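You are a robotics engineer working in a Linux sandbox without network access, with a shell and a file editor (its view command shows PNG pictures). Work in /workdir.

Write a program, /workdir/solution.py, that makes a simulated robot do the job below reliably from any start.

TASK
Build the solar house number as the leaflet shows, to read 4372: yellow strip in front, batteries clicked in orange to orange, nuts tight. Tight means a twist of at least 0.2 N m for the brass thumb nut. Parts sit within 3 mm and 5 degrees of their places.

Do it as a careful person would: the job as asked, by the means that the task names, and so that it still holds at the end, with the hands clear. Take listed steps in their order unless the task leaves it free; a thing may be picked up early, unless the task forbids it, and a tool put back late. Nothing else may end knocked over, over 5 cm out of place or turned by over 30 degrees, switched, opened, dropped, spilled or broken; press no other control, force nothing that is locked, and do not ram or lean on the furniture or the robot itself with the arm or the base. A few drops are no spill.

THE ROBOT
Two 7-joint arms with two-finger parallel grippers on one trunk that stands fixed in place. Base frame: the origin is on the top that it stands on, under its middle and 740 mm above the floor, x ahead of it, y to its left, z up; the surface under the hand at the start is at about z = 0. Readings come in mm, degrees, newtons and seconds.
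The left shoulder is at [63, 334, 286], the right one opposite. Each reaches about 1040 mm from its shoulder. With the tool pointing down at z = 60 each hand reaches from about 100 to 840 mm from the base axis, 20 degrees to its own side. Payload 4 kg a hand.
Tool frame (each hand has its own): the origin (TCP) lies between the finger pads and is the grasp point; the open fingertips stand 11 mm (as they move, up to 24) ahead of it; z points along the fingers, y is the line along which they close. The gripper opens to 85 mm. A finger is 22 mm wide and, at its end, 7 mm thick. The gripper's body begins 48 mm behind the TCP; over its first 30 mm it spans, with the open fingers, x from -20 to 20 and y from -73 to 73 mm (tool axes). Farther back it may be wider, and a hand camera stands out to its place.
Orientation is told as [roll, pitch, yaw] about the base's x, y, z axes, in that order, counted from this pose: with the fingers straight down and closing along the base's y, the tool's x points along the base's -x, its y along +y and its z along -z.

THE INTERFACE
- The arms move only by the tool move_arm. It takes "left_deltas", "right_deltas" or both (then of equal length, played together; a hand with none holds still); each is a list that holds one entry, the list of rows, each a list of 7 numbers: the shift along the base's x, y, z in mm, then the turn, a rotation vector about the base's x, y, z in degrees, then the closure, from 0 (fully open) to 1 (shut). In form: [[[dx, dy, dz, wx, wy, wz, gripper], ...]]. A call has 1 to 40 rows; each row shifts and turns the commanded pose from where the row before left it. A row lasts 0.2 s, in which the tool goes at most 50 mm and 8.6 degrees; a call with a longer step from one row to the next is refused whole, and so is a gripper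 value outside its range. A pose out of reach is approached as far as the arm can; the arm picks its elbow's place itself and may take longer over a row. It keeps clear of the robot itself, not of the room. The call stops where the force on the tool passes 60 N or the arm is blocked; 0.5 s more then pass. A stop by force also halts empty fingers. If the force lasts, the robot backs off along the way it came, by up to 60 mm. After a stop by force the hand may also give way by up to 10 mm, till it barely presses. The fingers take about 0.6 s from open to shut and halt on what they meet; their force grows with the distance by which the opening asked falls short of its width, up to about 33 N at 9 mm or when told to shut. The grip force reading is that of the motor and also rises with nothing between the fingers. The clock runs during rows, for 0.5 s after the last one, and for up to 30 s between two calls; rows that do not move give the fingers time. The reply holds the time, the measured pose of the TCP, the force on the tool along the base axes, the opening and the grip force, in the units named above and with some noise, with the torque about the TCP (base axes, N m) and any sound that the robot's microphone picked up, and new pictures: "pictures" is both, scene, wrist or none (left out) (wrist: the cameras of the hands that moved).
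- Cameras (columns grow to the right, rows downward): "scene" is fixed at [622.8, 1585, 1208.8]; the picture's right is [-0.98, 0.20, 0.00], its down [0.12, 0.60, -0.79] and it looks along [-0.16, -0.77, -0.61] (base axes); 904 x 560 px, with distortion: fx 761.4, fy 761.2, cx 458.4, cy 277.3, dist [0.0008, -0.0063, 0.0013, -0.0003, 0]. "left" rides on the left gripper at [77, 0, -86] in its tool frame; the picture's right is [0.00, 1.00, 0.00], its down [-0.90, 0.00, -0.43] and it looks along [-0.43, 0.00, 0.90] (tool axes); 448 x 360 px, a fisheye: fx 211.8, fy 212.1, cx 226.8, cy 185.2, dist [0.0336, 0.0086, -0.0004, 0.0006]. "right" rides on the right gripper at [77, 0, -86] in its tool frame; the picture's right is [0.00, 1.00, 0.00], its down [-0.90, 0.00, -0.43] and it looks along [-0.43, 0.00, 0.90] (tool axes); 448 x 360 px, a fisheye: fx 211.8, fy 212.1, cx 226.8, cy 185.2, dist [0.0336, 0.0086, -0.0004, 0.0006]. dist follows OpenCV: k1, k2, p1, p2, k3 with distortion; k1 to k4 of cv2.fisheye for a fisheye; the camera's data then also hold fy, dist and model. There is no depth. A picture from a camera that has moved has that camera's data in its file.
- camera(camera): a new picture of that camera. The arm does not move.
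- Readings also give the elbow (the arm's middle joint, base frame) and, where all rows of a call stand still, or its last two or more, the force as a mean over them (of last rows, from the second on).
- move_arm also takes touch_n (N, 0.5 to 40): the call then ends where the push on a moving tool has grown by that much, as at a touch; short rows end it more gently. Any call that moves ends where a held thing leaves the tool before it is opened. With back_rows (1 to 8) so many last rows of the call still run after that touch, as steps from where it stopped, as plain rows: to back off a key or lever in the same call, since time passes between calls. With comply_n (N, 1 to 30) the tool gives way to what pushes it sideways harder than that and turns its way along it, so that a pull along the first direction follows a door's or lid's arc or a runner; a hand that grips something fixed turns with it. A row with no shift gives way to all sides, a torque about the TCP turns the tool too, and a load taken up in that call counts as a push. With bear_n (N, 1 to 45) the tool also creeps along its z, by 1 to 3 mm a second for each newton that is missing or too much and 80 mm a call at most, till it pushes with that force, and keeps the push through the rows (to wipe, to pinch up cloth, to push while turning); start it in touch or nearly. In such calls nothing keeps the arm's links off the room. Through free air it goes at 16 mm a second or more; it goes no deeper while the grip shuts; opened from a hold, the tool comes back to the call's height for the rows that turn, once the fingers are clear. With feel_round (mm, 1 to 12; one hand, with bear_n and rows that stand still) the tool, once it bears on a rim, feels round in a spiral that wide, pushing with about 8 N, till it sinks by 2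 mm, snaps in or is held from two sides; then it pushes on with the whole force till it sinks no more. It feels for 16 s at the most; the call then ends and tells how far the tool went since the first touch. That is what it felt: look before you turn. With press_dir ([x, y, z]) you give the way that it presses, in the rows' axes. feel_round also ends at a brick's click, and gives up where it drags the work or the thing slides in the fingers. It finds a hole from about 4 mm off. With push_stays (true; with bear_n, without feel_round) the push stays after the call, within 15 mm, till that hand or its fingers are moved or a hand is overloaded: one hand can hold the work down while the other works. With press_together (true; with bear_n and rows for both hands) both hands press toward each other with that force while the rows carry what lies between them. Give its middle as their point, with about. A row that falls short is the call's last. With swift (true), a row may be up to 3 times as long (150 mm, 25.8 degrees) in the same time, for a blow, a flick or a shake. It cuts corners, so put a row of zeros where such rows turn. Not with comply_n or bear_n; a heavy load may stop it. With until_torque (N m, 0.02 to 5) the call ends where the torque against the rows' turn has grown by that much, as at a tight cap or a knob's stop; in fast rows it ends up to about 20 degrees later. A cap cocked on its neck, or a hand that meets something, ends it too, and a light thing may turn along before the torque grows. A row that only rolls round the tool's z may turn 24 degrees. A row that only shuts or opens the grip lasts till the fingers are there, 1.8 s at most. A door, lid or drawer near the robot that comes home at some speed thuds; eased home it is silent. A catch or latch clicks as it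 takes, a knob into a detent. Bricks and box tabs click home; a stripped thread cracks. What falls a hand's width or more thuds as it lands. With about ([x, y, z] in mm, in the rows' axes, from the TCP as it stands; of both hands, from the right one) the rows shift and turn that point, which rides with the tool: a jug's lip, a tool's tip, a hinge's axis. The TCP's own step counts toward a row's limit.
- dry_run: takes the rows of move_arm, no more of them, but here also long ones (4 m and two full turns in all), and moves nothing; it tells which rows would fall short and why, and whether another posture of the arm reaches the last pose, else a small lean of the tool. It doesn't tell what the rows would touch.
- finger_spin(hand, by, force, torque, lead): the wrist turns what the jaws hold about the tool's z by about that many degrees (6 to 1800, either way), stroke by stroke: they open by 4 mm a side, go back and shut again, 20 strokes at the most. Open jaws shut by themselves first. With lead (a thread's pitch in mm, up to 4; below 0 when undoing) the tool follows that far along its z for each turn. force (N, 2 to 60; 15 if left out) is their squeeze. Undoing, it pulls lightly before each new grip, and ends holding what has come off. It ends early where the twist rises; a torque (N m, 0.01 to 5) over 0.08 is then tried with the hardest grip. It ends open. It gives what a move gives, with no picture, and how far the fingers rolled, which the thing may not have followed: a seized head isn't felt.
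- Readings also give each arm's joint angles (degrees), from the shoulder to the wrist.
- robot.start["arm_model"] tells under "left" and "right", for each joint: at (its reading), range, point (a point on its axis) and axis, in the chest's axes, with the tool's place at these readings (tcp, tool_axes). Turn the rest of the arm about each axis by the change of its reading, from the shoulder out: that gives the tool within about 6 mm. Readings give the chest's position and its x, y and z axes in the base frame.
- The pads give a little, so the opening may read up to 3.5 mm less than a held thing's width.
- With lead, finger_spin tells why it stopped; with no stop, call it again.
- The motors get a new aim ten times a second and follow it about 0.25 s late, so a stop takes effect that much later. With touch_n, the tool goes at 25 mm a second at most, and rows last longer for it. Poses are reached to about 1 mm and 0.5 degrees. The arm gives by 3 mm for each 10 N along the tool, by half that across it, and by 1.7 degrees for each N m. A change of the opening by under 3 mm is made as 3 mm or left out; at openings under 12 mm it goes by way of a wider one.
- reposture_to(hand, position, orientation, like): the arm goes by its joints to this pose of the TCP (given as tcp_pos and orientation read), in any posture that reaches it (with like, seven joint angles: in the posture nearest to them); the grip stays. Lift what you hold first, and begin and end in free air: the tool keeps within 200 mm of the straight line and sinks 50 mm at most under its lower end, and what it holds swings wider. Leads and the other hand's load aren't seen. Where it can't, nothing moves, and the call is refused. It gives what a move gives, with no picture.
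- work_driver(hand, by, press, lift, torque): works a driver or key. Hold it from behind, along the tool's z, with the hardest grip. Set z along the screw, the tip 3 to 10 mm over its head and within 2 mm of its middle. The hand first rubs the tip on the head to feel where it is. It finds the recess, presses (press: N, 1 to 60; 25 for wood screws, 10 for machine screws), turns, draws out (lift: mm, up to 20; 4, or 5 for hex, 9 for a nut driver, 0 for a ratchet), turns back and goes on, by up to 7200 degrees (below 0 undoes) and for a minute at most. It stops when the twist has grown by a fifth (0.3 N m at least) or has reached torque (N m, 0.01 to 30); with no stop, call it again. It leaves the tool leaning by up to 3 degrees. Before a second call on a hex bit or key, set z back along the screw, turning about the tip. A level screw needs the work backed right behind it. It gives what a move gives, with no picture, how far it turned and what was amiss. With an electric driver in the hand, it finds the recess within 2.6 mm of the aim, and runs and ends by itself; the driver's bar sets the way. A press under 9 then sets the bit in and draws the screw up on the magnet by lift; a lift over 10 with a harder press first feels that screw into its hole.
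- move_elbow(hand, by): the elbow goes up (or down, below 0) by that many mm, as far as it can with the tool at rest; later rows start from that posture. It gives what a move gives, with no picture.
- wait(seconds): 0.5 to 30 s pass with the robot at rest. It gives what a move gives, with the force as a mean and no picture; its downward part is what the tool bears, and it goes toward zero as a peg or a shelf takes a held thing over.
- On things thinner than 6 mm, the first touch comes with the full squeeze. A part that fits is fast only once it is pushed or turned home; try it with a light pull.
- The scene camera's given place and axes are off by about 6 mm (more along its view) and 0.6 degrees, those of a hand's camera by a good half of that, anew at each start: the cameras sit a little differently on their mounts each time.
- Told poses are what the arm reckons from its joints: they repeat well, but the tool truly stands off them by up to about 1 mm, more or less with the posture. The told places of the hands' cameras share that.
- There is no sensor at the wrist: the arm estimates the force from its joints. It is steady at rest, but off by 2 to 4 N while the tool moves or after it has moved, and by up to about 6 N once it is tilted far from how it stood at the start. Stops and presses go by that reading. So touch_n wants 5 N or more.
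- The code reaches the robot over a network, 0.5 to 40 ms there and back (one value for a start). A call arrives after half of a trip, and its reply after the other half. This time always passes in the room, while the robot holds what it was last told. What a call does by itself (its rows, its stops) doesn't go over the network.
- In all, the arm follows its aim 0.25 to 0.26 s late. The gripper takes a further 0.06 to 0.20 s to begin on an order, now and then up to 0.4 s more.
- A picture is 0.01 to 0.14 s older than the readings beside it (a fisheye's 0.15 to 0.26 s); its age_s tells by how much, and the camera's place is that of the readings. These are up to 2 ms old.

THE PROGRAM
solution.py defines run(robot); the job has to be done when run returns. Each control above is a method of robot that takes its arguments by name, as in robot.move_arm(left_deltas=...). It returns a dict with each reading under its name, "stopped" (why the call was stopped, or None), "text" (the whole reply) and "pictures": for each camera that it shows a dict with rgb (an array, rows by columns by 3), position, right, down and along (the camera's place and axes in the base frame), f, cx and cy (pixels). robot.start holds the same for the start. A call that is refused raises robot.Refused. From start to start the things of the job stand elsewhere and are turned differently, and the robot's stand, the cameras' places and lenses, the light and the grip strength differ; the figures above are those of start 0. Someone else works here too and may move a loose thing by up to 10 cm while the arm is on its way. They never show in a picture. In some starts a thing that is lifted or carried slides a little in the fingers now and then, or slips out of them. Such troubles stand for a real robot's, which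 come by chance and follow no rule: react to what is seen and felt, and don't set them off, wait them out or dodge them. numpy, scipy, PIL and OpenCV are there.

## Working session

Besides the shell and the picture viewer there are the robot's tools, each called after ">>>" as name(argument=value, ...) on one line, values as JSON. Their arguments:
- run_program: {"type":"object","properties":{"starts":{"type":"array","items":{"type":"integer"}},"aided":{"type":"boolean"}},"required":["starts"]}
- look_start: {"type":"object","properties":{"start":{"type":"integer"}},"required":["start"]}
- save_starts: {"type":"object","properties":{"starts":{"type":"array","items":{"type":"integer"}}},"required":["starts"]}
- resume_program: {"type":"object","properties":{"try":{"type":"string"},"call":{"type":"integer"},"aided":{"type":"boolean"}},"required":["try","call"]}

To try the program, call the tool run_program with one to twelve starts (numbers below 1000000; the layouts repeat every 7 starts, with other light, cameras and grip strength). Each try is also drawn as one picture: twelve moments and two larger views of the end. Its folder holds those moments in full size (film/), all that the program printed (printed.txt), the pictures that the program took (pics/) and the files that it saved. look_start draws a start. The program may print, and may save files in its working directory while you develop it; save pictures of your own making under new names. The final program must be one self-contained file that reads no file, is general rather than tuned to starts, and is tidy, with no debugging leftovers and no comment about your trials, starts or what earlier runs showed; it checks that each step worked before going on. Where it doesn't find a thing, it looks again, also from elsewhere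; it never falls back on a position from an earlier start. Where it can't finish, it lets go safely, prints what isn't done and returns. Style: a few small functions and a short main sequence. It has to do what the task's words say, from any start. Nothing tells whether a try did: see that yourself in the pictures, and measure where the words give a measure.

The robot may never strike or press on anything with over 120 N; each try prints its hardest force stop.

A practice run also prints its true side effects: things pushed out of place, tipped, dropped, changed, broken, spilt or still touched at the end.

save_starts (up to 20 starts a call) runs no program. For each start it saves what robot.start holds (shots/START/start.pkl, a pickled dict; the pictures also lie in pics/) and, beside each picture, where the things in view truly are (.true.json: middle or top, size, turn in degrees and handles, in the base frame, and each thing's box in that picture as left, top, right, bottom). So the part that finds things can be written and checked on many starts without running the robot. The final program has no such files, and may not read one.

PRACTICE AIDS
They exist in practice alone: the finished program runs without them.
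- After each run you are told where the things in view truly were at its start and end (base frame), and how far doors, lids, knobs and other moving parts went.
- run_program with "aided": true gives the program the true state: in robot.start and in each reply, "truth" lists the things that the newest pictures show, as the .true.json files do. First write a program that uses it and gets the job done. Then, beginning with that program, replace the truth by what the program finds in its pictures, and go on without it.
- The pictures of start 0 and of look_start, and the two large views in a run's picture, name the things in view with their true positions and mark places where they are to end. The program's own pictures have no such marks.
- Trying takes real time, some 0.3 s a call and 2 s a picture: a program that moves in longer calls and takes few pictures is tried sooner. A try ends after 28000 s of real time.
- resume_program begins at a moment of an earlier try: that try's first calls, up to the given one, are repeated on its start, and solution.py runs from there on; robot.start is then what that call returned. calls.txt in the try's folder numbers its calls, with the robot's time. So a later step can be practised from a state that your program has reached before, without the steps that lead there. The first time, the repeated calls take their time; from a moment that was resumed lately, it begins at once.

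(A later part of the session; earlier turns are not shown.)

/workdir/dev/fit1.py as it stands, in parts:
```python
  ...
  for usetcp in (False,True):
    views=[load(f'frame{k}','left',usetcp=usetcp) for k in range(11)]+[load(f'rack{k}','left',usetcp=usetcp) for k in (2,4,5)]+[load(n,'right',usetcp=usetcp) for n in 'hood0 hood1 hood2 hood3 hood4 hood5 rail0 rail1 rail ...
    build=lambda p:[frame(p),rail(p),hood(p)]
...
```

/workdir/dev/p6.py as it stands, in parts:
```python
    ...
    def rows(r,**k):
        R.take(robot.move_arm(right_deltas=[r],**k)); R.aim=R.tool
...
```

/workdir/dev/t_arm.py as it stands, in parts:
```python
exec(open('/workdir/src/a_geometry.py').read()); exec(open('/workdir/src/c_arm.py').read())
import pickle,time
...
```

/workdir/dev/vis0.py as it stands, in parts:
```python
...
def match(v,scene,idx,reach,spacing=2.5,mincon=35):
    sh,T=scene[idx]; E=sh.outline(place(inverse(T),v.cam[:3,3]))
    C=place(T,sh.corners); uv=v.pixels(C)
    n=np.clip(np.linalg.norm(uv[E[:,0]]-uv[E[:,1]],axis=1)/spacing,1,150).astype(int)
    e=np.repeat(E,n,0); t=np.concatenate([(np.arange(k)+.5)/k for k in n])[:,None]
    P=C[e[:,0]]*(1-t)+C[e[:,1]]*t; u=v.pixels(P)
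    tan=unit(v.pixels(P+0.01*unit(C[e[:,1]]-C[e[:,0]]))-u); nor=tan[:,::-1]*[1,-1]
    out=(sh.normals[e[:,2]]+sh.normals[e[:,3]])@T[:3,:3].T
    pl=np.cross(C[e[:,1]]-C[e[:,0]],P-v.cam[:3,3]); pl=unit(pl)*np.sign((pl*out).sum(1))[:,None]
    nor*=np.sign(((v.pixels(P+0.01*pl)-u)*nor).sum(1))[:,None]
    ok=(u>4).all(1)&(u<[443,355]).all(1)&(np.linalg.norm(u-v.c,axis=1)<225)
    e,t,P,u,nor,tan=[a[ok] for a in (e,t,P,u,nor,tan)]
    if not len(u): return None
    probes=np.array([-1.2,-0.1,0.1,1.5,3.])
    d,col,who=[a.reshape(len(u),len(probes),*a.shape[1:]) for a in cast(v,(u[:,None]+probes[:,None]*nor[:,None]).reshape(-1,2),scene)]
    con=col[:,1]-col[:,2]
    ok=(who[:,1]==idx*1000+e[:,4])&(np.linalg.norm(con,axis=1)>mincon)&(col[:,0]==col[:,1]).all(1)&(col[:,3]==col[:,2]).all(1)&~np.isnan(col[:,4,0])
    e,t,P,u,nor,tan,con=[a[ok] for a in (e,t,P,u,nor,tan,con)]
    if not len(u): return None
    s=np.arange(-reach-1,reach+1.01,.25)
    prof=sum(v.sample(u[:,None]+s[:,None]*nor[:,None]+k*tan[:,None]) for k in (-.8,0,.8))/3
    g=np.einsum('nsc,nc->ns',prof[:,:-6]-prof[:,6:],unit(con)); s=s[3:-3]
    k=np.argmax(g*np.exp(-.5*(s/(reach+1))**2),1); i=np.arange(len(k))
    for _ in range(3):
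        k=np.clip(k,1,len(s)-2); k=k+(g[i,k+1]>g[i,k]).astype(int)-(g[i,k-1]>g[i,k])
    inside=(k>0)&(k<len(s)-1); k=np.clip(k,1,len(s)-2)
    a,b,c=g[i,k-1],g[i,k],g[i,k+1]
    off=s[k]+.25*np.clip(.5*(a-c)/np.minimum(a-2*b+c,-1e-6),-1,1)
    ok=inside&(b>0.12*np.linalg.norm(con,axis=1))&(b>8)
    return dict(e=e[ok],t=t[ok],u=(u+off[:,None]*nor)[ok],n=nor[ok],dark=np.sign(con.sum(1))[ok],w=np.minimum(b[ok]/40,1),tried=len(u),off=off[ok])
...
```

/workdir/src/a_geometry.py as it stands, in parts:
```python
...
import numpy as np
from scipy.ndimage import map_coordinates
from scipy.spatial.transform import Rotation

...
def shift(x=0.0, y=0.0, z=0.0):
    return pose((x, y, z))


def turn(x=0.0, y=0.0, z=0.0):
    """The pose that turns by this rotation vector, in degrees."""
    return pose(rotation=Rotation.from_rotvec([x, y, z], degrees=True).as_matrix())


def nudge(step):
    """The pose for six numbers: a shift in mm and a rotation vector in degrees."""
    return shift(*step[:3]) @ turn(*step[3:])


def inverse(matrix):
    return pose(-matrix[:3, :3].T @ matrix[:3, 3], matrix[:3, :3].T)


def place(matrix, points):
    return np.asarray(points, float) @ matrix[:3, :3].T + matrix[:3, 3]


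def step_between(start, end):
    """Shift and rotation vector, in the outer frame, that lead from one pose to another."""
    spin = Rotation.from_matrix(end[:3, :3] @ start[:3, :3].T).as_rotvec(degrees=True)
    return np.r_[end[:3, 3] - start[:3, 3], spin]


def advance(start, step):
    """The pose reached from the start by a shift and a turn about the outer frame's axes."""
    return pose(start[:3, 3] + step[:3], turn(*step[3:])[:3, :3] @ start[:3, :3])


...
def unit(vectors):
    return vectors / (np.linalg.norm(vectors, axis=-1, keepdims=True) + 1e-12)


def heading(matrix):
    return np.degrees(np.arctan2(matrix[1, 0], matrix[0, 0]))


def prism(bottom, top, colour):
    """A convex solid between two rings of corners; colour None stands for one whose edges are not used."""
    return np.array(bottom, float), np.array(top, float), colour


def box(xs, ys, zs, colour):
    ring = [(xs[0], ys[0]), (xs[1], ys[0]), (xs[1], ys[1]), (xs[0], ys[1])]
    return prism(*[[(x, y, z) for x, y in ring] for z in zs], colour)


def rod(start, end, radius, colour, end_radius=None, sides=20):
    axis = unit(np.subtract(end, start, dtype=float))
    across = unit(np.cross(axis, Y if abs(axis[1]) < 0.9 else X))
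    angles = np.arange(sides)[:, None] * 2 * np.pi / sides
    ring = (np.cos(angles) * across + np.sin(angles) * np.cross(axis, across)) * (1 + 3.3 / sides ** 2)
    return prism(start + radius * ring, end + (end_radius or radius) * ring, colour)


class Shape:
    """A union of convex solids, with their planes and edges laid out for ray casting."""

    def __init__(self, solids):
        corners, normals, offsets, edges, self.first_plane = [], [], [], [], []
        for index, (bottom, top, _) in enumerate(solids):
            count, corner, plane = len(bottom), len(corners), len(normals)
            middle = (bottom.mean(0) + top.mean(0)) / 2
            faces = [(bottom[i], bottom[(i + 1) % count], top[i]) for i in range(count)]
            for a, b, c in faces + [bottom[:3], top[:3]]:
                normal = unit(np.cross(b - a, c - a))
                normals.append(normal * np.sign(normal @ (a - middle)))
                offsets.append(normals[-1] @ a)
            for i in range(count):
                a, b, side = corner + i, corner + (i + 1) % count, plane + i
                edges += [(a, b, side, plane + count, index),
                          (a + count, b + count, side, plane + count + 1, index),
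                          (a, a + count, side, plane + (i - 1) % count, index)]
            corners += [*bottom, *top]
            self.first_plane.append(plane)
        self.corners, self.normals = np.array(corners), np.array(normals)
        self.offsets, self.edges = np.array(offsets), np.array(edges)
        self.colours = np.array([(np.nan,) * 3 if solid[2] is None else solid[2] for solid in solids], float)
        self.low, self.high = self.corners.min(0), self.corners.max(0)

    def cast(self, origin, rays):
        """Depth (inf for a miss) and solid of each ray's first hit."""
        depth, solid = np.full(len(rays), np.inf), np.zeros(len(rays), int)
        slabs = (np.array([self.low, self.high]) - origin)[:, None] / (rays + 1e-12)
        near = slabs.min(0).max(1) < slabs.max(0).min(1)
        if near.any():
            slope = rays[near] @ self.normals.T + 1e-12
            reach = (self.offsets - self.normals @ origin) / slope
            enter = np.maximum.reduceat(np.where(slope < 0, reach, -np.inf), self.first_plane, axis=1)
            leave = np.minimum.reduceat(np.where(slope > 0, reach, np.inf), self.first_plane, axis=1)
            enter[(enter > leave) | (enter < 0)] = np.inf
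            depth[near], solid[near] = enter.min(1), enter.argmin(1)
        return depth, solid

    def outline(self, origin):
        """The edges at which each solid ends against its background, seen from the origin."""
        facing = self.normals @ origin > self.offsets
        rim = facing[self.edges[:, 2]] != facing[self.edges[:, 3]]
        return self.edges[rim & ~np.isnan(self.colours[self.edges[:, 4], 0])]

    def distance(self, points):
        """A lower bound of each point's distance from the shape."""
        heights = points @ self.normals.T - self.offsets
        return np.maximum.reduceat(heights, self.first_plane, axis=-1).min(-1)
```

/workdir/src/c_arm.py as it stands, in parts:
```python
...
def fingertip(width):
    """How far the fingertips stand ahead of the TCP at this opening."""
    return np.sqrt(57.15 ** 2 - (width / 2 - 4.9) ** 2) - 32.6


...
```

View /workdir/v/a.png

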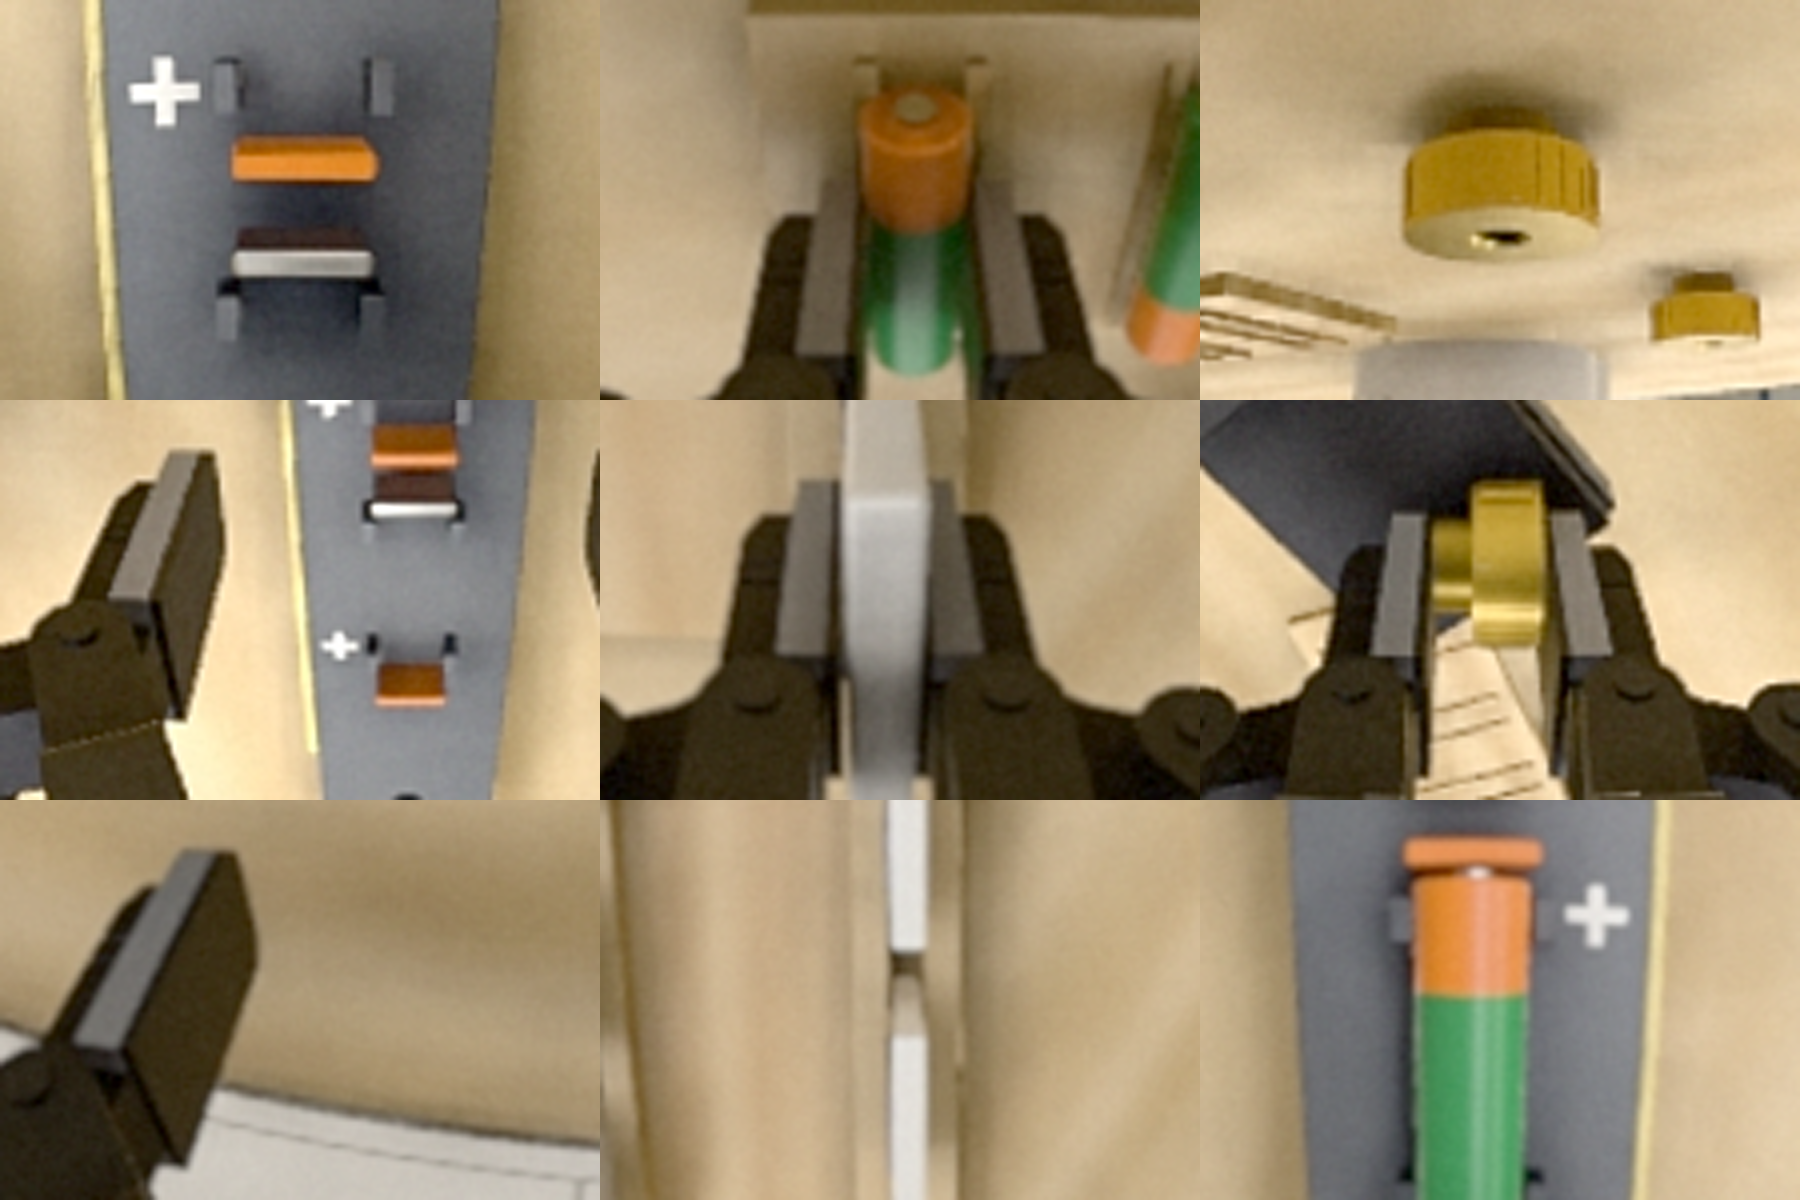

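```bash
cd /workdir; python3 - <<'EOF'
s=open('src/a_geometry.py').read()
a=s.index('class Shape:')
s=s[:a]+'''class Shape:
    """A union of convex solids, with their faces and edges laid out for ray casting."""

    def __init__(self, solids):
        corners, normals, offsets, edges, owners = [], [], [], [], []
        for index, (bottom, top, _) in enumerate(solids):
            count, corner, face = len(bottom), len(corners), len(normals)
            middle = (bottom.mean(0) + top.mean(0)) / 2
            for a, b, c in [(bottom[i], bottom[i - 1], top[i]) for i in range(count)] + [bottom[:3], top[:3]]:
                normal = unit(np.cross(b - a, c - a))
                normals.append(normal * np.sign(normal @ (a - middle)))
                offsets.append(normals[-1] @ a)
                owners.append(index)
            for i in range(count):
                a, b, side = corner + i, corner + (i - 1) % count, face + i
                edges += [(a, b, side, face + count), (a + count, b + count, side, face + count + 1),
                          (a, a + count, side, face + (i + 1) % count)]
            corners += [*bottom, *top]
        self.corners, self.normals, self.offsets = np.array(corners), np.array(normals), np.array(offsets)
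        self.edges, self.owners = np.array(edges), np.array(owners)
        self.first_faces = np.searchsorted(owners, np.arange(len(solids)))
        self.colours = np.array([solids[owner][2] or (np.nan,) * 3 for owner in owners], float)
        self.bounds = np.array([self.corners.min(0), self.corners.max(0)])

    def cast(self, origins, rays):
        """Depth (inf for a miss) and face of each ray's first hit."""
        origins, rays = np.broadcast_arrays(origins, rays + 1e-9)
        depth, face = np.full(len(rays), np.inf), np.zeros(len(rays), int)
        slabs = (self.bounds[:, None] - origins) / rays
        near = slabs.min(0).max(1) < slabs.max(0).min(1)
        if near.any():
            slope = rays[near] @ self.normals.T + 1e-12
            reach = (self.offsets - origins[near] @ self.normals.T) / slope
            inward = np.where(slope < 0, reach, -np.inf)
            enter = np.maximum.reduceat(inward, self.first_faces, axis=1)
            leave = np.minimum.reduceat(np.where(slope > 0, reach, np.inf), self.first_faces, axis=1)
            enter[(enter > leave) | (enter < 0)] = np.inf
            depth[near] = enter.min(1)
            face[near] = np.where(self.owners == enter.argmin(1)[:, None], inward, -np.inf).argmax(1)
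        return depth, face

    def front_edges(self, origin):
        """The edges of the coloured faces that are turned to the origin."""
        facing = (self.normals @ origin > self.offsets) & ~np.isnan(self.colours[:, 0])
        return self.edges[facing[self.edges[:, 2:]].any(1)]

    def distance(self, points):
        """A lower bound of each point's distance from the shape."""
        return np.maximum.reduceat(points @ self.normals.T - self.offsets, self.first_faces, axis=-1).min(-1)
'''
s=s.replace("from scipy.ndimage import map_coordinates\n","")
open('src/a_geometry.py','w').write(s)
EOF
cat > src/d_vision.py <<'EOF'


# ---------------------------------------------------------------- measuring in pictures

SIDE_SHADE = np.array([0.68, 0.6, 0.5])


def finger_solids(width):
    """The pads, whose outlines are used, and the links and body that only hide things."""
    tip, inner = fingertip(width), width / 2
    solids = [box((-42, 42), (-48, 48), (-140, -62), None)]
    for side in (-1, 1):
        links = (([(inner + 5, tip - 4), (inner + 14, tip - 4), (inner + 19, tip - 38), (inner + 5, tip - 38)], 9),
                 ([(inner - 2, tip - 34), (inner + 34, tip - 38), (76, -90), (0, -80)], 22))
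        solids += [prism(*[[(x, side * y, z) for y, z in ring] for x in (-half, half)], None) for ring, half in links]
        solids.append(box((-11, 11), (side * inner, side * (inner + 7.3)), (tip - 37.5, tip), BLACK))
    return solids


class View:
    """A hand camera's picture, balanced so that the table has the colour WOOD."""

    def __init__(self, picture, arm):
        self.arm, self.tool, self.fingers = arm, arm.pose, Shape(finger_solids(arm.width))
        self.focal, self.centre = np.array([picture["f"], picture["fy"]]), np.array([picture["cx"], picture["cy"]])
        self.angles = np.linspace(0, np.pi, 3000)
        self.radii = self.angles * np.polyval([*picture["dist"][::-1], 1], np.minimum(self.angles, 1.5) ** 2)
        image = np.float32(picture["rgb"])
        red, green, blue = image[:240:3, ::3].reshape(-1, 3).T + 1
        wooden = (red > 70) & (np.abs(green / red - 0.84) < 0.13) & (np.abs(blue / red - 0.58) < 0.2)
        table = np.median([red[wooden], green[wooden], blue[wooden]], axis=1) if wooden.sum() > 300 else WOOD
        self.image = image * np.float32(np.divide(WOOD, table))

    @property
    def camera(self):
        return self.tool @ self.arm.camera.local

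    def pixels(self, points):
        local = place(inverse(self.camera), points)
        angle = np.arctan2(np.linalg.norm(local[..., :2], axis=-1), local[..., 2])
        return self.centre + self.focal * unit(local[..., :2]) * np.interp(angle, self.angles, self.radii)[..., None]

    def rays(self, pixels):
        flat = (pixels - self.centre) / self.focal
        angle = np.interp(np.linalg.norm(flat, axis=-1, keepdims=True), self.radii, self.angles)
        return np.concatenate([unit(flat) * np.sin(angle), np.cos(angle)], -1) @ self.camera[:3, :3].T

    def shows(self, pixels):
        size = np.array(self.image.shape[1::-1])
        inside = ((pixels > 3) & (pixels < size - 4)).all(-1)
        return inside & (np.linalg.norm(pixels - self.centre, axis=-1) < size[0] / 2)

    def colours(self, pixels, image=None):
        grid = np.float32(pixels)
        return cv2.remap(self.image if image is None else image, grid[..., 0], grid[..., 1], cv2.INTER_LINEAR)

    def body(self, part):
        """Shape and pose of a part; an arm stands for its fingers as they were in this picture."""
        return (self.fingers, self.tool) if part is self.arm else (part.shape, part.pose)

    def render(self, pixels, parts):
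        """The colour expected at each pixel, and the part and face that give it."""
        rays, origin = self.rays(pixels), self.camera[:3, 3]
        depth, colour = np.full(len(rays), np.inf), np.tile(np.float64(WOOD), (len(rays), 1))
        hits = np.full((len(rays), 2), -1)
        for index, (shape, where) in enumerate(map(self.body, parts)):
            reach, face = shape.cast(place(inverse(where), origin), rays @ where[:3, :3])
            nearer = reach < depth
            light = np.clip(shape.normals[face[nearer]] @ where[2, :3], 0, 1)[:, None]
            colour[nearer] = shape.colours[face[nearer]] * (SIDE_SHADE + light * (1 - SIDE_SHADE))
            depth[nearer], hits[nearer, 0], hits[nearer, 1] = reach[nearer], index, face[nearer]
        return colour, hits


def edge_samples(view, part, others):
    """Points on the part's edges that should show clearly, with their pixels, normals and colour steps."""
    shape, where = view.body(part)
    edges = shape.front_edges(place(inverse(where), view.camera[:3, 3]))
    ends = shape.corners[edges[:, :2]]
    lengths = np.linalg.norm(np.diff(view.pixels(place(where, ends)), axis=1)[:, 0], axis=1)
    counts = np.clip(2.2 * np.sqrt(lengths) - 2, 1, 40).astype(int)
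    shares = np.concatenate([np.zeros(0)] + [(np.arange(count) + 0.5) / count for count in counts])[:, None]
    edges, ends = np.repeat(edges, counts, 0), np.repeat(ends, counts, 0)
    points = ends[:, 0] + shares * (ends[:, 1] - ends[:, 0])
    pixels = view.pixels(place(where, points))
    normals = unit(view.pixels(place(where, points + 0.01 * unit(ends[:, 1] - ends[:, 0]))) - pixels)[:, ::-1] * [1, -1]
    probes = pixels[:, None] + np.array([-0.1, 0.1, -1.4, 1.4, -3, 3])[:, None] * normals[:, None]
    parts = [part] + [other for other in [view.arm, *others] if other is not part]
    colours, hits = view.render(probes.reshape(-1, 2), parts)
    colours, hits = colours.reshape(-1, 6, 3), hits.reshape(-1, 6, 2)[:, :2]
    step = colours[:, 0] - colours[:, 1]
    contrast, clutter = np.linalg.norm(step, axis=1), np.linalg.norm(colours[:, 2:4] - colours[:, :2], axis=2).max(1)
    own = ((hits[..., :1] == 0) & (hits[..., 1:] == edges[:, None, 2:])).any((1, 2))
    keep = own & view.shows(pixels) & (contrast > 40) & (clutter < contrast / 2) & ~np.isnan(colours).any((1, 2))
    return points[keep], pixels[keep], normals[keep], step[keep]


def match_edges(view, part, others, reach):
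    """Where the part's edges are found within reach pixels: points, pixels, normals and weights (0: not found)."""
    points, pixels, normals, steps = edge_samples(view, part, others)
    if not len(points):
        return points, pixels, normals, np.zeros(0)
    offsets = np.arange(-reach - 1, reach + 1.01, 0.25)
    lines = pixels[:, None] + offsets[:, None] * normals[:, None]
    profiles = sum(view.colours(lines + aside * normals[:, None, ::-1] * [1, -1]) for aside in (-1, 0, 1)) / 3
    slopes = np.einsum("nsc,nc->ns", profiles[:, :-6] - profiles[:, 6:], unit(steps))
    before, peak, after, offsets = slopes[:, :-2], slopes[:, 1:-1], slopes[:, 2:], offsets[4:-4]
    merit = np.where((peak >= before) & (peak > after), peak * np.exp(-0.5 * (offsets / (reach + 1)) ** 2), 0)
    best = np.arange(len(points)), merit.argmax(1)
    before, peak, after = before[best], peak[best], after[best]
    found = (merit[best] > 0) & (peak > np.maximum(8, 0.12 * np.linalg.norm(steps, axis=1)))
    offset = offsets[best[1]] + found * 0.125 * (after - before) / np.maximum(2 * peak - before - after, 1e-6)
    offset += EDGE_BIAS * np.sign(steps.sum(1)) * -1
    return points, pixels + offset[:, None] * normals, normals, found * np.minimum(peak / 40, 1)


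def edge_errors(matches):
    """The distances in pixels between the modelled edges and the found ones, and their weights."""
    errors = [((view.pixels(place(view.body(part)[1], points)) - pixels) * normals).sum(1)
              for view, part, (points, pixels, normals, _) in matches]
    return np.concatenate(errors), np.concatenate([match[2][3] for match in matches])


def fit(pairs, freedom, others, reaches=(6, 3, 2)):
    """Adjust poses until the edges of each (view, part) pair lie on those in the picture.

    freedom gives for each part or camera how far it may be off (mm and degrees, in its carrier's axes).
    Returns the share of each pair's edges that then agree.
    """
    starts, spread = [item.local for item in freedom], np.concatenate(list(freedom.values()), dtype=float)
    free, state = np.flatnonzero(spread), np.zeros(len(spread))

    def errors_at(values):
        for item, start, step in zip(freedom, starts, (values * spread).reshape(-1, 6)):
            item.local = advance(start, step)
        return edge_errors(matches)

    for reach in reaches:
        matches = [(view, part, match_edges(view, part, others, reach)) for view, part in pairs]
        errors, weights = errors_at(state)
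        slopes = np.transpose([errors_at(state + 1e-3 * axis)[0] - errors for axis in np.eye(len(state))[free]]) / 1e-3
        change = np.zeros(len(free))
        for scale in (reach, reach / 2, reach / 4, reach / 4):
            trust = weights / (1 + ((errors + slopes @ change) / scale) ** 2) / (0.2 * reach + 0.2) ** 2
            change = -np.linalg.solve(slopes.T * trust @ slopes + np.eye(len(free)), slopes.T * trust @ errors + state[free])
        state[free] += change
        errors_at(state)
    return [agreement(match) for match in matches]


def agreement(match):
    errors, weights = edge_errors([match])
    return np.sum((weights > 0) & (np.abs(errors) < 1.2)) / (len(errors) + 3)
EOF
cat > dev/lib.py <<'EOF'
import sys,pickle,glob,time
for f in ('a_geometry','c_arm'): exec(open(f'/workdir/src/{f}.py').read())
np.set_printoptions(precision=2,suppress=True,linewidth=180)
WOOD=(200,168,118); BLACK=(48,47,50); GREY=(100,102,108); STEEL=(170,168,165); YELLOW=(215,185,90); ORANGE=(205,105,35); GREEN=(45,125,65)
WHITE=(215,213,208); BRASS=(170,135,40); BLUE=(35,40,85); PALE=(215,200,120)
EDGE_BIAS=0.
exec(open('/workdir/src/d_vision.py').read())
class P:
    def __init__(s,shape=None,local=None,carrier=None): s.shape,s.local,s.carrier=shape,local,carrier
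    @property
    def pose(s): return s.local if s.carrier is None else s.carrier.pose@s.local
class A:
    def __init__(s): s.camera=P(local=None); s.pose=np.eye(4); s.width=85
def mount0():
    a=np.radians(25.5); return pose((76.9,0,-86.2),np.c_[[0,1,0],[-np.cos(a),0,-np.sin(a)],[-np.sin(a),0,np.cos(a)]])
def load(f,arm):
    d=pickle.load(open(f'/workdir/runs/{f}.pkl','rb')); arm.pose=pose(*d['tcp']); arm.width=d.get('w',85.1)
    v=View(d['pic'],arm); v.truth=d['truth']; v.name=f; v.w=arm.width; p=d['pic']
    v.told=pose(p['position'],Rotation.from_matrix(np.c_[p['right'],p['down'],p['along']]).as_matrix()); return v
def draw(v,parts,ms=(),S=3):
    im=cv2.resize((255*np.clip(v.image[:,:,::-1]/255,0,1)**.7).astype(np.uint8),None,fx=S,fy=S,interpolation=cv2.INTER_CUBIC)
    for p in parts:
        sh,T=v.body(p); o=place(inverse(T),v.camera[:3,3]); fa=sh.normals@o>sh.offsets
        E=sh.edges[fa[sh.edges[:,2]]!=fa[sh.edges[:,3]]]; C=place(T,sh.corners); t=np.linspace(0,1,12)[:,None]
        for e in E: cv2.polylines(im,[np.int32(np.clip((v.pixels(C[e[0]]*(1-t)+C[e[1]]*t)+.5)*S-.5,-1e4,1e4)*16)],False,(0,255,0),1,cv2.LINE_AA,4)
    for m in ms:
        for u,w in zip(m[1],m[3]): cv2.circle(im,tuple(np.int32(((u+.5)*S-.5)*16)),20,(0,0,255) if w>0 else (255,0,0),-1,cv2.LINE_AA,4)
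    return im
EOF
cat > dev/t1.py <<'EOF'
from lib import *
for r,n in (('008_start4','post0 post5 over t0 t6 t9'),('010_start4','r0 r1 r4 r7'),('011_start4','b00 b03 b06'),('013_start4','n0 n5 n7')):
    for k in n.split():
        a=A(); v=load(r+'/'+k,a); print(k,step_between(mount0(),inverse(v.tool)@v.told),(v.told[:3,3]-(v.tool@mount0())[:3,3]))
EOF
cd dev; python3 t1.py
```

```text
post0 [ 0.02  0.04 -0.4   0.04 -0.04  0.18] [-0.02  0.04  0.4 ]
post5 [-0.28  0.01 -0.    0.02 -0.05  0.16] [0.28 0.04 0.  ]
over [-0.08  0.03 -0.3   0.05 -0.04  0.18] [0.08 0.04 0.3 ]
t0 [-0.08  0.27 -0.03 -0.04 -0.07  0.18] [0.28 0.05 0.03]
t6 [ 0.    0.27 -0.2  -0.01  0.01  0.1 ] [0.27 0.04 0.2 ]
t9 [ 0.1  -0.02 -0.47  0.02  0.    0.11] [-0.03  0.1   0.47]
r0 [ 0.13  0.58  0.26 -0.03 -0.01  0.16] [ 0.6   0.01 -0.27]
r1 [ 0.4   0.42  0.26 -0.01  0.01  0.16] [ 0.5   0.31 -0.27]
r4 [-0.14  0.74  0.23  0.01  0.01  0.14] [ 0.76 -0.06 -0.23]
r7 [ 0.07  0.45  0.36 -0.05 -0.06  0.1 ] [ 0.44  0.12 -0.37]
b00 [-0.04  0.27 -0.26 -0.03  0.03  0.16] [-0.05 -0.26  0.26]
b03 [-0.08 -0.15 -0.19  0.    0.1   0.18] [0.15 0.06 0.2 ]
b06 [-0.1  -0.16 -0.23  0.09  0.06  0.14] [0.15 0.08 0.24]
n0 [ 0.41 -0.46 -0.01  0.12  0.06  0.13] [ 0.54  0.12 -0.28]
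n5 [ 0.7  -0.36  0.24 -0.04  0.02  0.17] [ 0.77  0.16 -0.23]
n7 [ 0.75 -0.33  0.01 -0.04 -0.02  0.11] [ 0.71  0.42 -0.  ]
```

```bash
cd /workdir/dev; cat > fit2.py <<'EOF'
from lib import *
import lib
GAM=float(sys.argv[1]) if len(sys.argv)>1 else 1.
def frame(p):
    S=[box((-p['fx'],p['fx']),(-p['fy'],p['fy']),(0,p['plate']),BLACK),box((-p['lx'],p['lx']),(p['ly0'],p['ly1']),(13,14.3),YELLOW)]
    for k in range(-2,3):
        x=k*68; S.append(box((x-(9.5 if k>-2 else 3),x+(9.5 if k<2 else 3)),(-10,10),(14,78),None))
    for s in (-1,1):
        x=s*p['sx']
        S+=[rod((x,0,14),(x,0,106),p['pr'],BLACK),rod((x,0,106),(x,0,127.5),p['sr'],STEEL),rod((x,0,127.5),(x,0,p['st']),p['sr'],STEEL,2)]
    return Shape(S)
def rail(p):
    S=[box((-p['rx'],p['rx']),(-p['rw'],p['rw']),(0,p['rt']),GREY),box((-p['yx'],p['yx']),(-p['yw'],-p['rw']+.1),(2,p['y1']),PALE)]
    for k in (-1,0,1):
        x=k*p['bp']
        S+=[box((x+p['c0'],x+p['c1']),(-p['cw'],p['cw']),(10,22),ORANGE),box((x-p['d1'],x-p['d0']),(-p['cw'],p['cw']),(10,22),STEEL)]
        S+=[box((x+p['mx']-p['ml'],x+p['mx']+p['ml']),(p['my']-1,p['my']+1),(9,p['rt']+.2),WHITE),box((x+p['mx']-1,x+p['mx']+1),(p['my']-p['ml'],p['my']+p['ml']),(9,p['rt']+.2),WHITE)]
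    for s in (-1,1): S.append(rod((s*p['rh'],0,1),(s*p['rh'],0,p['rt']+.1),p['rr'],(40,36,30)))
    return Shape(S)
def hood(p):
    return Shape([box((-p['hl'],p['hl']),(-p['hw'],p['hw']),(0,p['ht']),BLACK),box((-p['hx'],p['hx']),(-p['hb'],p['hb']),(5,p['hh']),BLACK),box((-p['sxx'],p['sxx']),(-p['syy'],p['syy']),(20,p['hh']+.3),(30,35,100))])
def tile(p): return Shape([box((-p['tw'],p['tw']),(-p['tt'],p['tt']),(0,p['th']),WHITE)])
def battery(p): return Shape([rod((-p['b0'],0,0),(p['bm'],0,0),p['br'],GREEN),rod((p['bm'],0,0),(p['b1'],0,0),p['br'],ORANGE)])
def nut(p): return Shape([rod((0,0,0),(0,0,p['n0']),p['nh'],BRASS),rod((0,0,p['n0']),(0,0,16),p['nr'],BRASS),rod((0,0,10),(0,0,16.1),p['ni'],(50,38,12))])
def fingers(p,w):
    S=finger_solids(w); t=fingertip(w)+p['gt']; i=w/2+p['gi']
    for k,side in ((3,-1),(6,1)): S[k]=box((-p['gx'],p['gx']),(side*i,side*(i+p['gy'])),(t-37.5,t),BLACK)
    return Shape(S)
par=dict(fx=165,fy=40,plate=14,lx=50,ly0=-34,ly1=-22,sx=150,pr=8,sr=3,st=129,
 rx=165,rw=24,rt=10,yx=129,yw=26,y1=9,bp=66,c0=26.5,c1=29.5,d0=26.5,d1=29.5,cw=7.5,mx=20.5,my=-16.3,ml=4,rh=150,rr=4,
 hl=165,hw=24,ht=6,hx=106,hb=24,hh=23.5,sxx=102,syy=20,tw=30,tt=4,th=90,b0=25,bm=9,b1=23.5,br=7,n0=6,nh=6.5,nr=13,ni=3,gt=0,gi=0,gx=11,gy=7.3)
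build=dict(frame=frame,rail=rail,hood=hood,tile=tile,battery=battery,nut=nut)
arms={'left':A(),'right':A()}
for h,m in (('left',[-1.6,-1.5,9.1,.29,.61,0]),('right',[-2.9,2.1,-5.4,0,.08,-.07])): arms[h].camera.local=mount0()@nudge(m)
def part(kind,x,y,z,yaw,sig=(2,2,.01,.01,.01,1)):
    q=P(build[kind](par),shift(x,y,z)@turn(z=yaw)); q.kind=kind; q.sig=sig; return q
F=part('frame',258.4,-31.7,0,-83); R0=part('rail',123.3,-37.9,0,-101.7); H0=part('hood',363.3,-406.8,0,-113.1)
tiles=[part('tile',x,y,8,-64,(2,2,.01,1,.01,1)) for x,y in ((340,306),(258,224),(304,378),(189,363),(224,293))]
bats=[part('battery',185,-269,13,-12),part('battery',176,-310,13,168),part('battery',168,-351,13,-12)]
nuts=[part('nut',109,-456,0,0,(2,2,.01,.01,.01,.01)),part('nut',208,-479,0,0,(2,2,.01,.01,.01,.01))]
N2=part('nut',330,-399,0,0,(2,2,.01,.01,.01,.01))
R1=part('rail',258.2,-31.7,106,-83); R2=part('rail',258.2,-31.7,106,-83); T1=part('tile',245.5,69.6,14,-83,(2,2,.01,1,1,1)); H1=part('hood',363.3,-406.8,0,-113.1)
B1=part('battery',266,-97,124,-83,(2,2,.5,.01,1,1));B2=part('battery',258,-32,124,-83,(2,2,.5,.01,1,1))
all0=[F,R0,H0]+tiles+bats+nuts
V=[]
def add(r,names,h,parts):
    for n in names.split():
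        v=load(r+'_start4/'+n,arms[h]); v.parts=parts; v.image=np.float32(200*(v.image/200)**GAM); V.append(v)
add('003',' '.join(f'frame{k}' for k in range(11))+' '+' '.join(f'rack{k}' for k in range(6)),'left',all0)
add('003','hood0 hood1 hood2 hood3 hood4 hood5 rail0 rail1 rail2 rail3 rest0 rest1 nut0 nut1','right',all0)
add('008','post0 post2 post4 post5 over t0 t1 t2','left',all0)
add('008','t9','left',[F,R0,T1])
add('010','r0 r1','right',[F,R0,T1]); add('010','r7','right',[F,R1,T1])
add('011','b00 b01','left',bats+nuts); add('012','b16','left',[F,R2,B1,B2])
add('012','h0 h1','right',[H0]+nuts); add('013','n0 n1 n2','right',nuts); add('013','n5','right',[N2])
parts=list({id(p):p for v in V for p in v.parts}.values()); keys=list(par); par0=dict(par)
bias={'left':0.,'right':0.}; hand={id(a):h for h,a in arms.items()}
for v in V: v.tool0=v.tool; v.d=np.zeros(6)
tot={id(p):np.zeros(6) for p in parts}
for reach in (5,3,2,2,2):
    shapes={k:build[k](par) for k in build}
    for p in parts: p.shape=shapes[p.kind]
    dsh={k:[(build[k](dict(par,**{n:par[n]+.01})).corners-shapes[k].corners)/.01 for n in keys] for k in build}
    n=len(keys)+6*len(parts)+14; Hs=np.zeros((n,n)); g=np.zeros(n); keep=[]; stat={}
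    for v in V:
        v.fingers=fingers(par,v.w); rows=[]; v.ms=[]
        for p in v.parts+([v.arm] if v.w>25 else []):
            m=match_edges(v,p,v.parts,reach); v.ms.append(m); ok=m[3]>0
            if ok.sum()<6: continue
            pts,px,no,w=[a[ok] for a in m]; sh,T=v.body(p)
            ds=dsh[p.kind] if p is not v.arm else [(fingers(dict(par,**{k:par[k]+.01}),v.w).corners-sh.corners)/.01 if k[0]=='g' else 0*sh.corners for k in keys]
            a,b=sh.corners[sh.edges[:,0]],sh.corners[sh.edges[:,1]]; t=np.clip(((pts[:,None]-a)*(b-a)).sum(2)/((b-a)**2).sum(1),0,1)
            k=np.linalg.norm(a+t[...,None]*(b-a)-pts[:,None],axis=2).argmin(1); t=t[np.arange(len(k)),k][:,None]; e=sh.edges[k]
            W=place(T,pts); u0=v.pixels(W); G=np.stack([((v.pixels(W+.01*ax)-u0)*no).sum(1)/.01 for ax in np.eye(3)],1)
            dark=np.sign((v.colours((px+1.5*no)[None])-v.colours((px-1.5*no)[None]))[0].sum(1))
            hi=list(arms).index(hand[id(v.arm)])
            r=((u0-px)*no).sum(1)+bias[hand[id(v.arm)]]*dark
            J=np.zeros((len(r),n+6))
            for i,d in enumerate(ds): J[:,i]=(((d[e[:,0]]*(1-t)+d[e[:,1]]*t)@T[:3,:3].T)*G).sum(1)
            tw=lambda c: np.c_[G,np.radians(np.cross(W-c,G))]
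            if p is not v.arm:
                j=len(keys)+6*[id(q) for q in parts].index(id(p)); J[:,j:j+6]=tw(T[:3,3]); J[:,n:]=-tw(v.tool[:3,3])
            Jc=-tw(v.camera[:3,3]); Rt=v.tool[:3,:3]; J[:,n-14+6*hi:n-8+6*hi]=np.c_[Jc[:,:3]@Rt,Jc[:,3:]@Rt]; J[:,n-2+hi]=dark
            rows.append((J,r,w/(1+(r/(reach/4))**2)/.6**2)); stat.setdefault(getattr(p,'kind','finger'),[]).append((r,len(m[3])))
        J,r,w=[np.concatenate(x) for x in zip(*rows)]; Hv=J.T*w@J; gv=J.T*w@r
        pr=1/np.array([.4]*3+[.06]*3)**2; Hv[n:,n:]+=np.diag(pr); gv[n:]+=pr*v.d; Hi=np.linalg.inv(Hv[n:,n:])
        Hs+=Hv[:n,:n]-Hv[:n,n:]@Hi@Hv[n:,:n]; g+=gv[:n]-Hv[:n,n:]@Hi@gv[n:]; keep.append((Hi,Hv[n:,:n],gv[n:]))
    sig=np.r_[[.01 if k in ('sx','gt','gx') else 1 for k in keys],np.concatenate([p.sig for p in parts]),[9]*14]
    cur=np.r_[[par[k]-par0[k] for k in keys],np.concatenate([tot[id(p)] for p in parts]),np.zeros(14)]
    C=np.linalg.inv(Hs+np.diag(1/sig**2)); x=-C@(g+cur/sig**2)
    for i,k in enumerate(keys): par[k]+=x[i]
    for i,p in enumerate(parts): d=x[len(keys)+6*i:][:6]; p.local=advance(p.local,d); tot[id(p)]+=d
    for i,h in enumerate(arms): arms[h].camera.local=advance(arms[h].camera.local,x[n-14+6*i:][:6]); bias[h]+=x[n-2+i]
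    for v,(Hi,B,gv) in zip(V,keep): v.d=v.d-Hi@(gv+B@x); v.tool=advance(v.tool0,v.d)
print(' '.join(f'{k}={par[k]:.2f}' for k in keys)); print('bias',bias,{h:step_between(mount0(),a.camera.local) for h,a in arms.items()})
print({k:(round(float(np.sqrt(np.mean(np.minimum(np.concatenate([a for a,_ in s])**2,1)))),2),sum(len(a) for a,_ in s),sum(b for _,b in s)) for k,s in stat.items()})
print([(p.kind,p.local[:2,3].round(1).tolist(),round(heading(p.local),2)) for p in parts]); print('view sd',np.std([v.d for v in V],0),'mean L',np.mean([v.d for v in V if v.arm is arms['left']],0),'R',np.mean([v.d for v in V if v.arm is arms['right']],0))
pickle.dump({h:a.camera.local for h,a in arms.items()},open('mount4.pkl','wb'))
by={v.name.split('/')[1]:v for v in V}
cv2.imwrite('/workdir/v/a.png',np.vstack([np.hstack([draw(by[i],by[i].parts+[by[i].arm],by[i].ms,2) for i in r]) for r in (('r1','t1'),('b01','h1'))]))
EOF
time python3 fit2.py 2.2; python3 fit2.py 1
```

```text
fx=164.42 fy=39.60 plate=12.92 lx=50.25 ly0=-34.13 ly1=-22.00 sx=150.00 pr=7.86 sr=2.90 st=129.37 rx=164.86 rw=24.00 rt=11.06 yx=129.00 yw=26.28 y1=9.03 bp=65.93 c0=25.84 c1=28.67 d0=25.92 d1=28.54 cw=7.77 mx=20.04 my=-16.39 ml=4.05 rh=149.85 rr=4.12 hl=164.91 hw=23.88 ht=5.77 hx=105.84 hb=23.94 hh=23.46 sxx=100.72 syy=20.06 tw=29.71 tt=3.90 th=89.50 b0=24.86 bm=9.37 b1=23.40 br=6.92 n0=6.17 nh=7.75 nr=13.18 ni=3.62 gt=0.00 gi=0.09 gx=10.98 gy=6.47
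bias {'left': np.float64(0.10182125246983853), 'right': np.float64(0.09364151338311755)} {'left': array([-2.14, -1.73,  8.54, -0.46,  0.29, -0.12]), 'right': array([ 0.35, -2.75, -5.64, -0.01, -0.02,  0.04])}
{'frame': (0.42, 3784, 4060), 'rail': (0.34, 3752, 3928), 'hood': (0.27, 1359, 1738), 'tile': (0.54, 3300, 4515), 'finger': (0.44, 1983, 2448), 'battery': (0.4, 2092, 2536), 'nut': (0.38, 1215, 1631)}
[('frame', [258.0, -31.9], np.float64(-83.02)), ('rail', [123.5, -38.6], np.float64(-101.66)), ('hood', [362.7, -407.0], np.float64(-113.11)), ('tile', [340.4, 306.4], np.float64(-63.41)), ('tile', [258.7, 223.1], np.float64(-63.74)), ('tile', [305.0, 378.9], np.float64(-63.55)), ('tile', [189.4, 364.4], np.float64(-63.66)), ('tile', [224.1, 293.2], np.float64(-63.69)), ('battery', [185.6, -268.8], np.float64(-12.06)), ('battery', [175.8, -309.6], np.float64(168.01)), ('battery', [168.2, -350.9], np.float64(-11.77)), ('nut', [109.0, -455.8], np.float64(-0.0)), ('nut', [207.4, -479.5], np.float64(0.0)), ('tile', [245.8, 69.7], np.float64(-83.21)), ('rail', [259.1, -30.6], np.float64(-83.09)), ('rail', [258.3, -31.0], np.float64(-82.94)), ('battery', [266.4, -97.5], np.float64(-83.07)), ('battery', [258.5, -32.0], np.float64(-82.94)), ('nut', [330.3, -399.4], np.float64(0.0))]
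view sd [0.28 0.34 0.25 0.05 0.04 0.04] mean L [-0.07  0.08 -0.05  0.01 -0.   -0.  ] R [ 0.08 -0.11  0.08 -0.    0.02  0.  ]
fx=163.97 fy=39.44 plate=13.05 lx=50.28 ly0=-34.09 ly1=-21.83 sx=150.00 pr=7.72 sr=2.94 st=129.15 rx=164.84 rw=24.03 rt=10.90 yx=129.00 yw=26.33 y1=9.04 bp=65.85 c0=25.77 c1=28.79 d0=25.85 d1=28.63 cw=7.80 mx=20.07 my=-16.41 ml=4.10 rh=149.80 rr=3.83 hl=164.73 hw=23.77 ht=5.53 hx=105.61 hb=23.87 hh=23.25 sxx=100.39 syy=20.48 tw=29.72 tt=3.89 th=89.25 b0=24.70 bm=9.17 b1=23.42 br=6.86 n0=6.00 nh=7.79 nr=13.14 ni=3.45 gt=0.00 gi=0.15 gx=10.99 gy=6.31
bias {'left': np.float64(-0.14406095963519455), 'right': np.float64(0.0009875277192748291)} {'left': array([-2.27, -1.73,  8.74, -0.46,  0.26, -0.12]), 'right': array([ 0.05, -2.69, -5.65,  0.  , -0.01,  0.05])}
{'frame': (0.41, 3800, 4055), 'rail': (0.34, 3880, 3934), 'hood': (0.34, 1585, 1716), 'tile': (0.54, 3134, 4488), 'finger': (0.36, 1904, 2448), 'battery': (0.41, 2344, 2534), 'nut': (0.41, 1325, 1631)}
[('frame', [258.1, -31.9], np.float64(-83.01)), ('rail', [123.8, -38.7], np.float64(-101.65)), ('hood', [362.9, -407.2], np.float64(-113.11)), ('tile', [340.7, 306.3], np.float64(-63.65)), ('tile', [258.8, 223.2], np.float64(-63.75)), ('tile', [305.2, 378.6], np.float64(-63.63)), ('tile', [189.6, 364.1], np.float64(-63.75)), ('tile', [224.2, 293.2], np.float64(-63.7)), ('battery', [185.7, -268.8], np.float64(-11.96)), ('battery', [176.0, -309.7], np.float64(167.88)), ('battery', [168.3, -350.9], np.float64(-11.61)), ('nut', [109.2, -455.7], np.float64(-0.0)), ('nut', [207.6, -479.4], np.float64(0.0)), ('tile', [245.9, 69.8], np.float64(-83.06)), ('rail', [259.4, -30.8], np.float64(-83.09)), ('rail', [258.4, -31.2], np.float64(-82.93)), ('battery', [265.5, -97.5], np.float64(-83.26)), ('battery', [257.9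, -32.1], np.float64(-83.15)), ('nut', [330.2, -399.4], np.float64(0.0))]
view sd [0.29 0.36 0.25 0.06 0.04 0.04] mean L [-0.08  0.09 -0.05  0.   -0.   -0.  ] R [ 0.09 -0.11 -0.06 -0.01  0.02 -0.  ]
real	0m51.814s
user	1m19.930s
sys	0m3.432s
```

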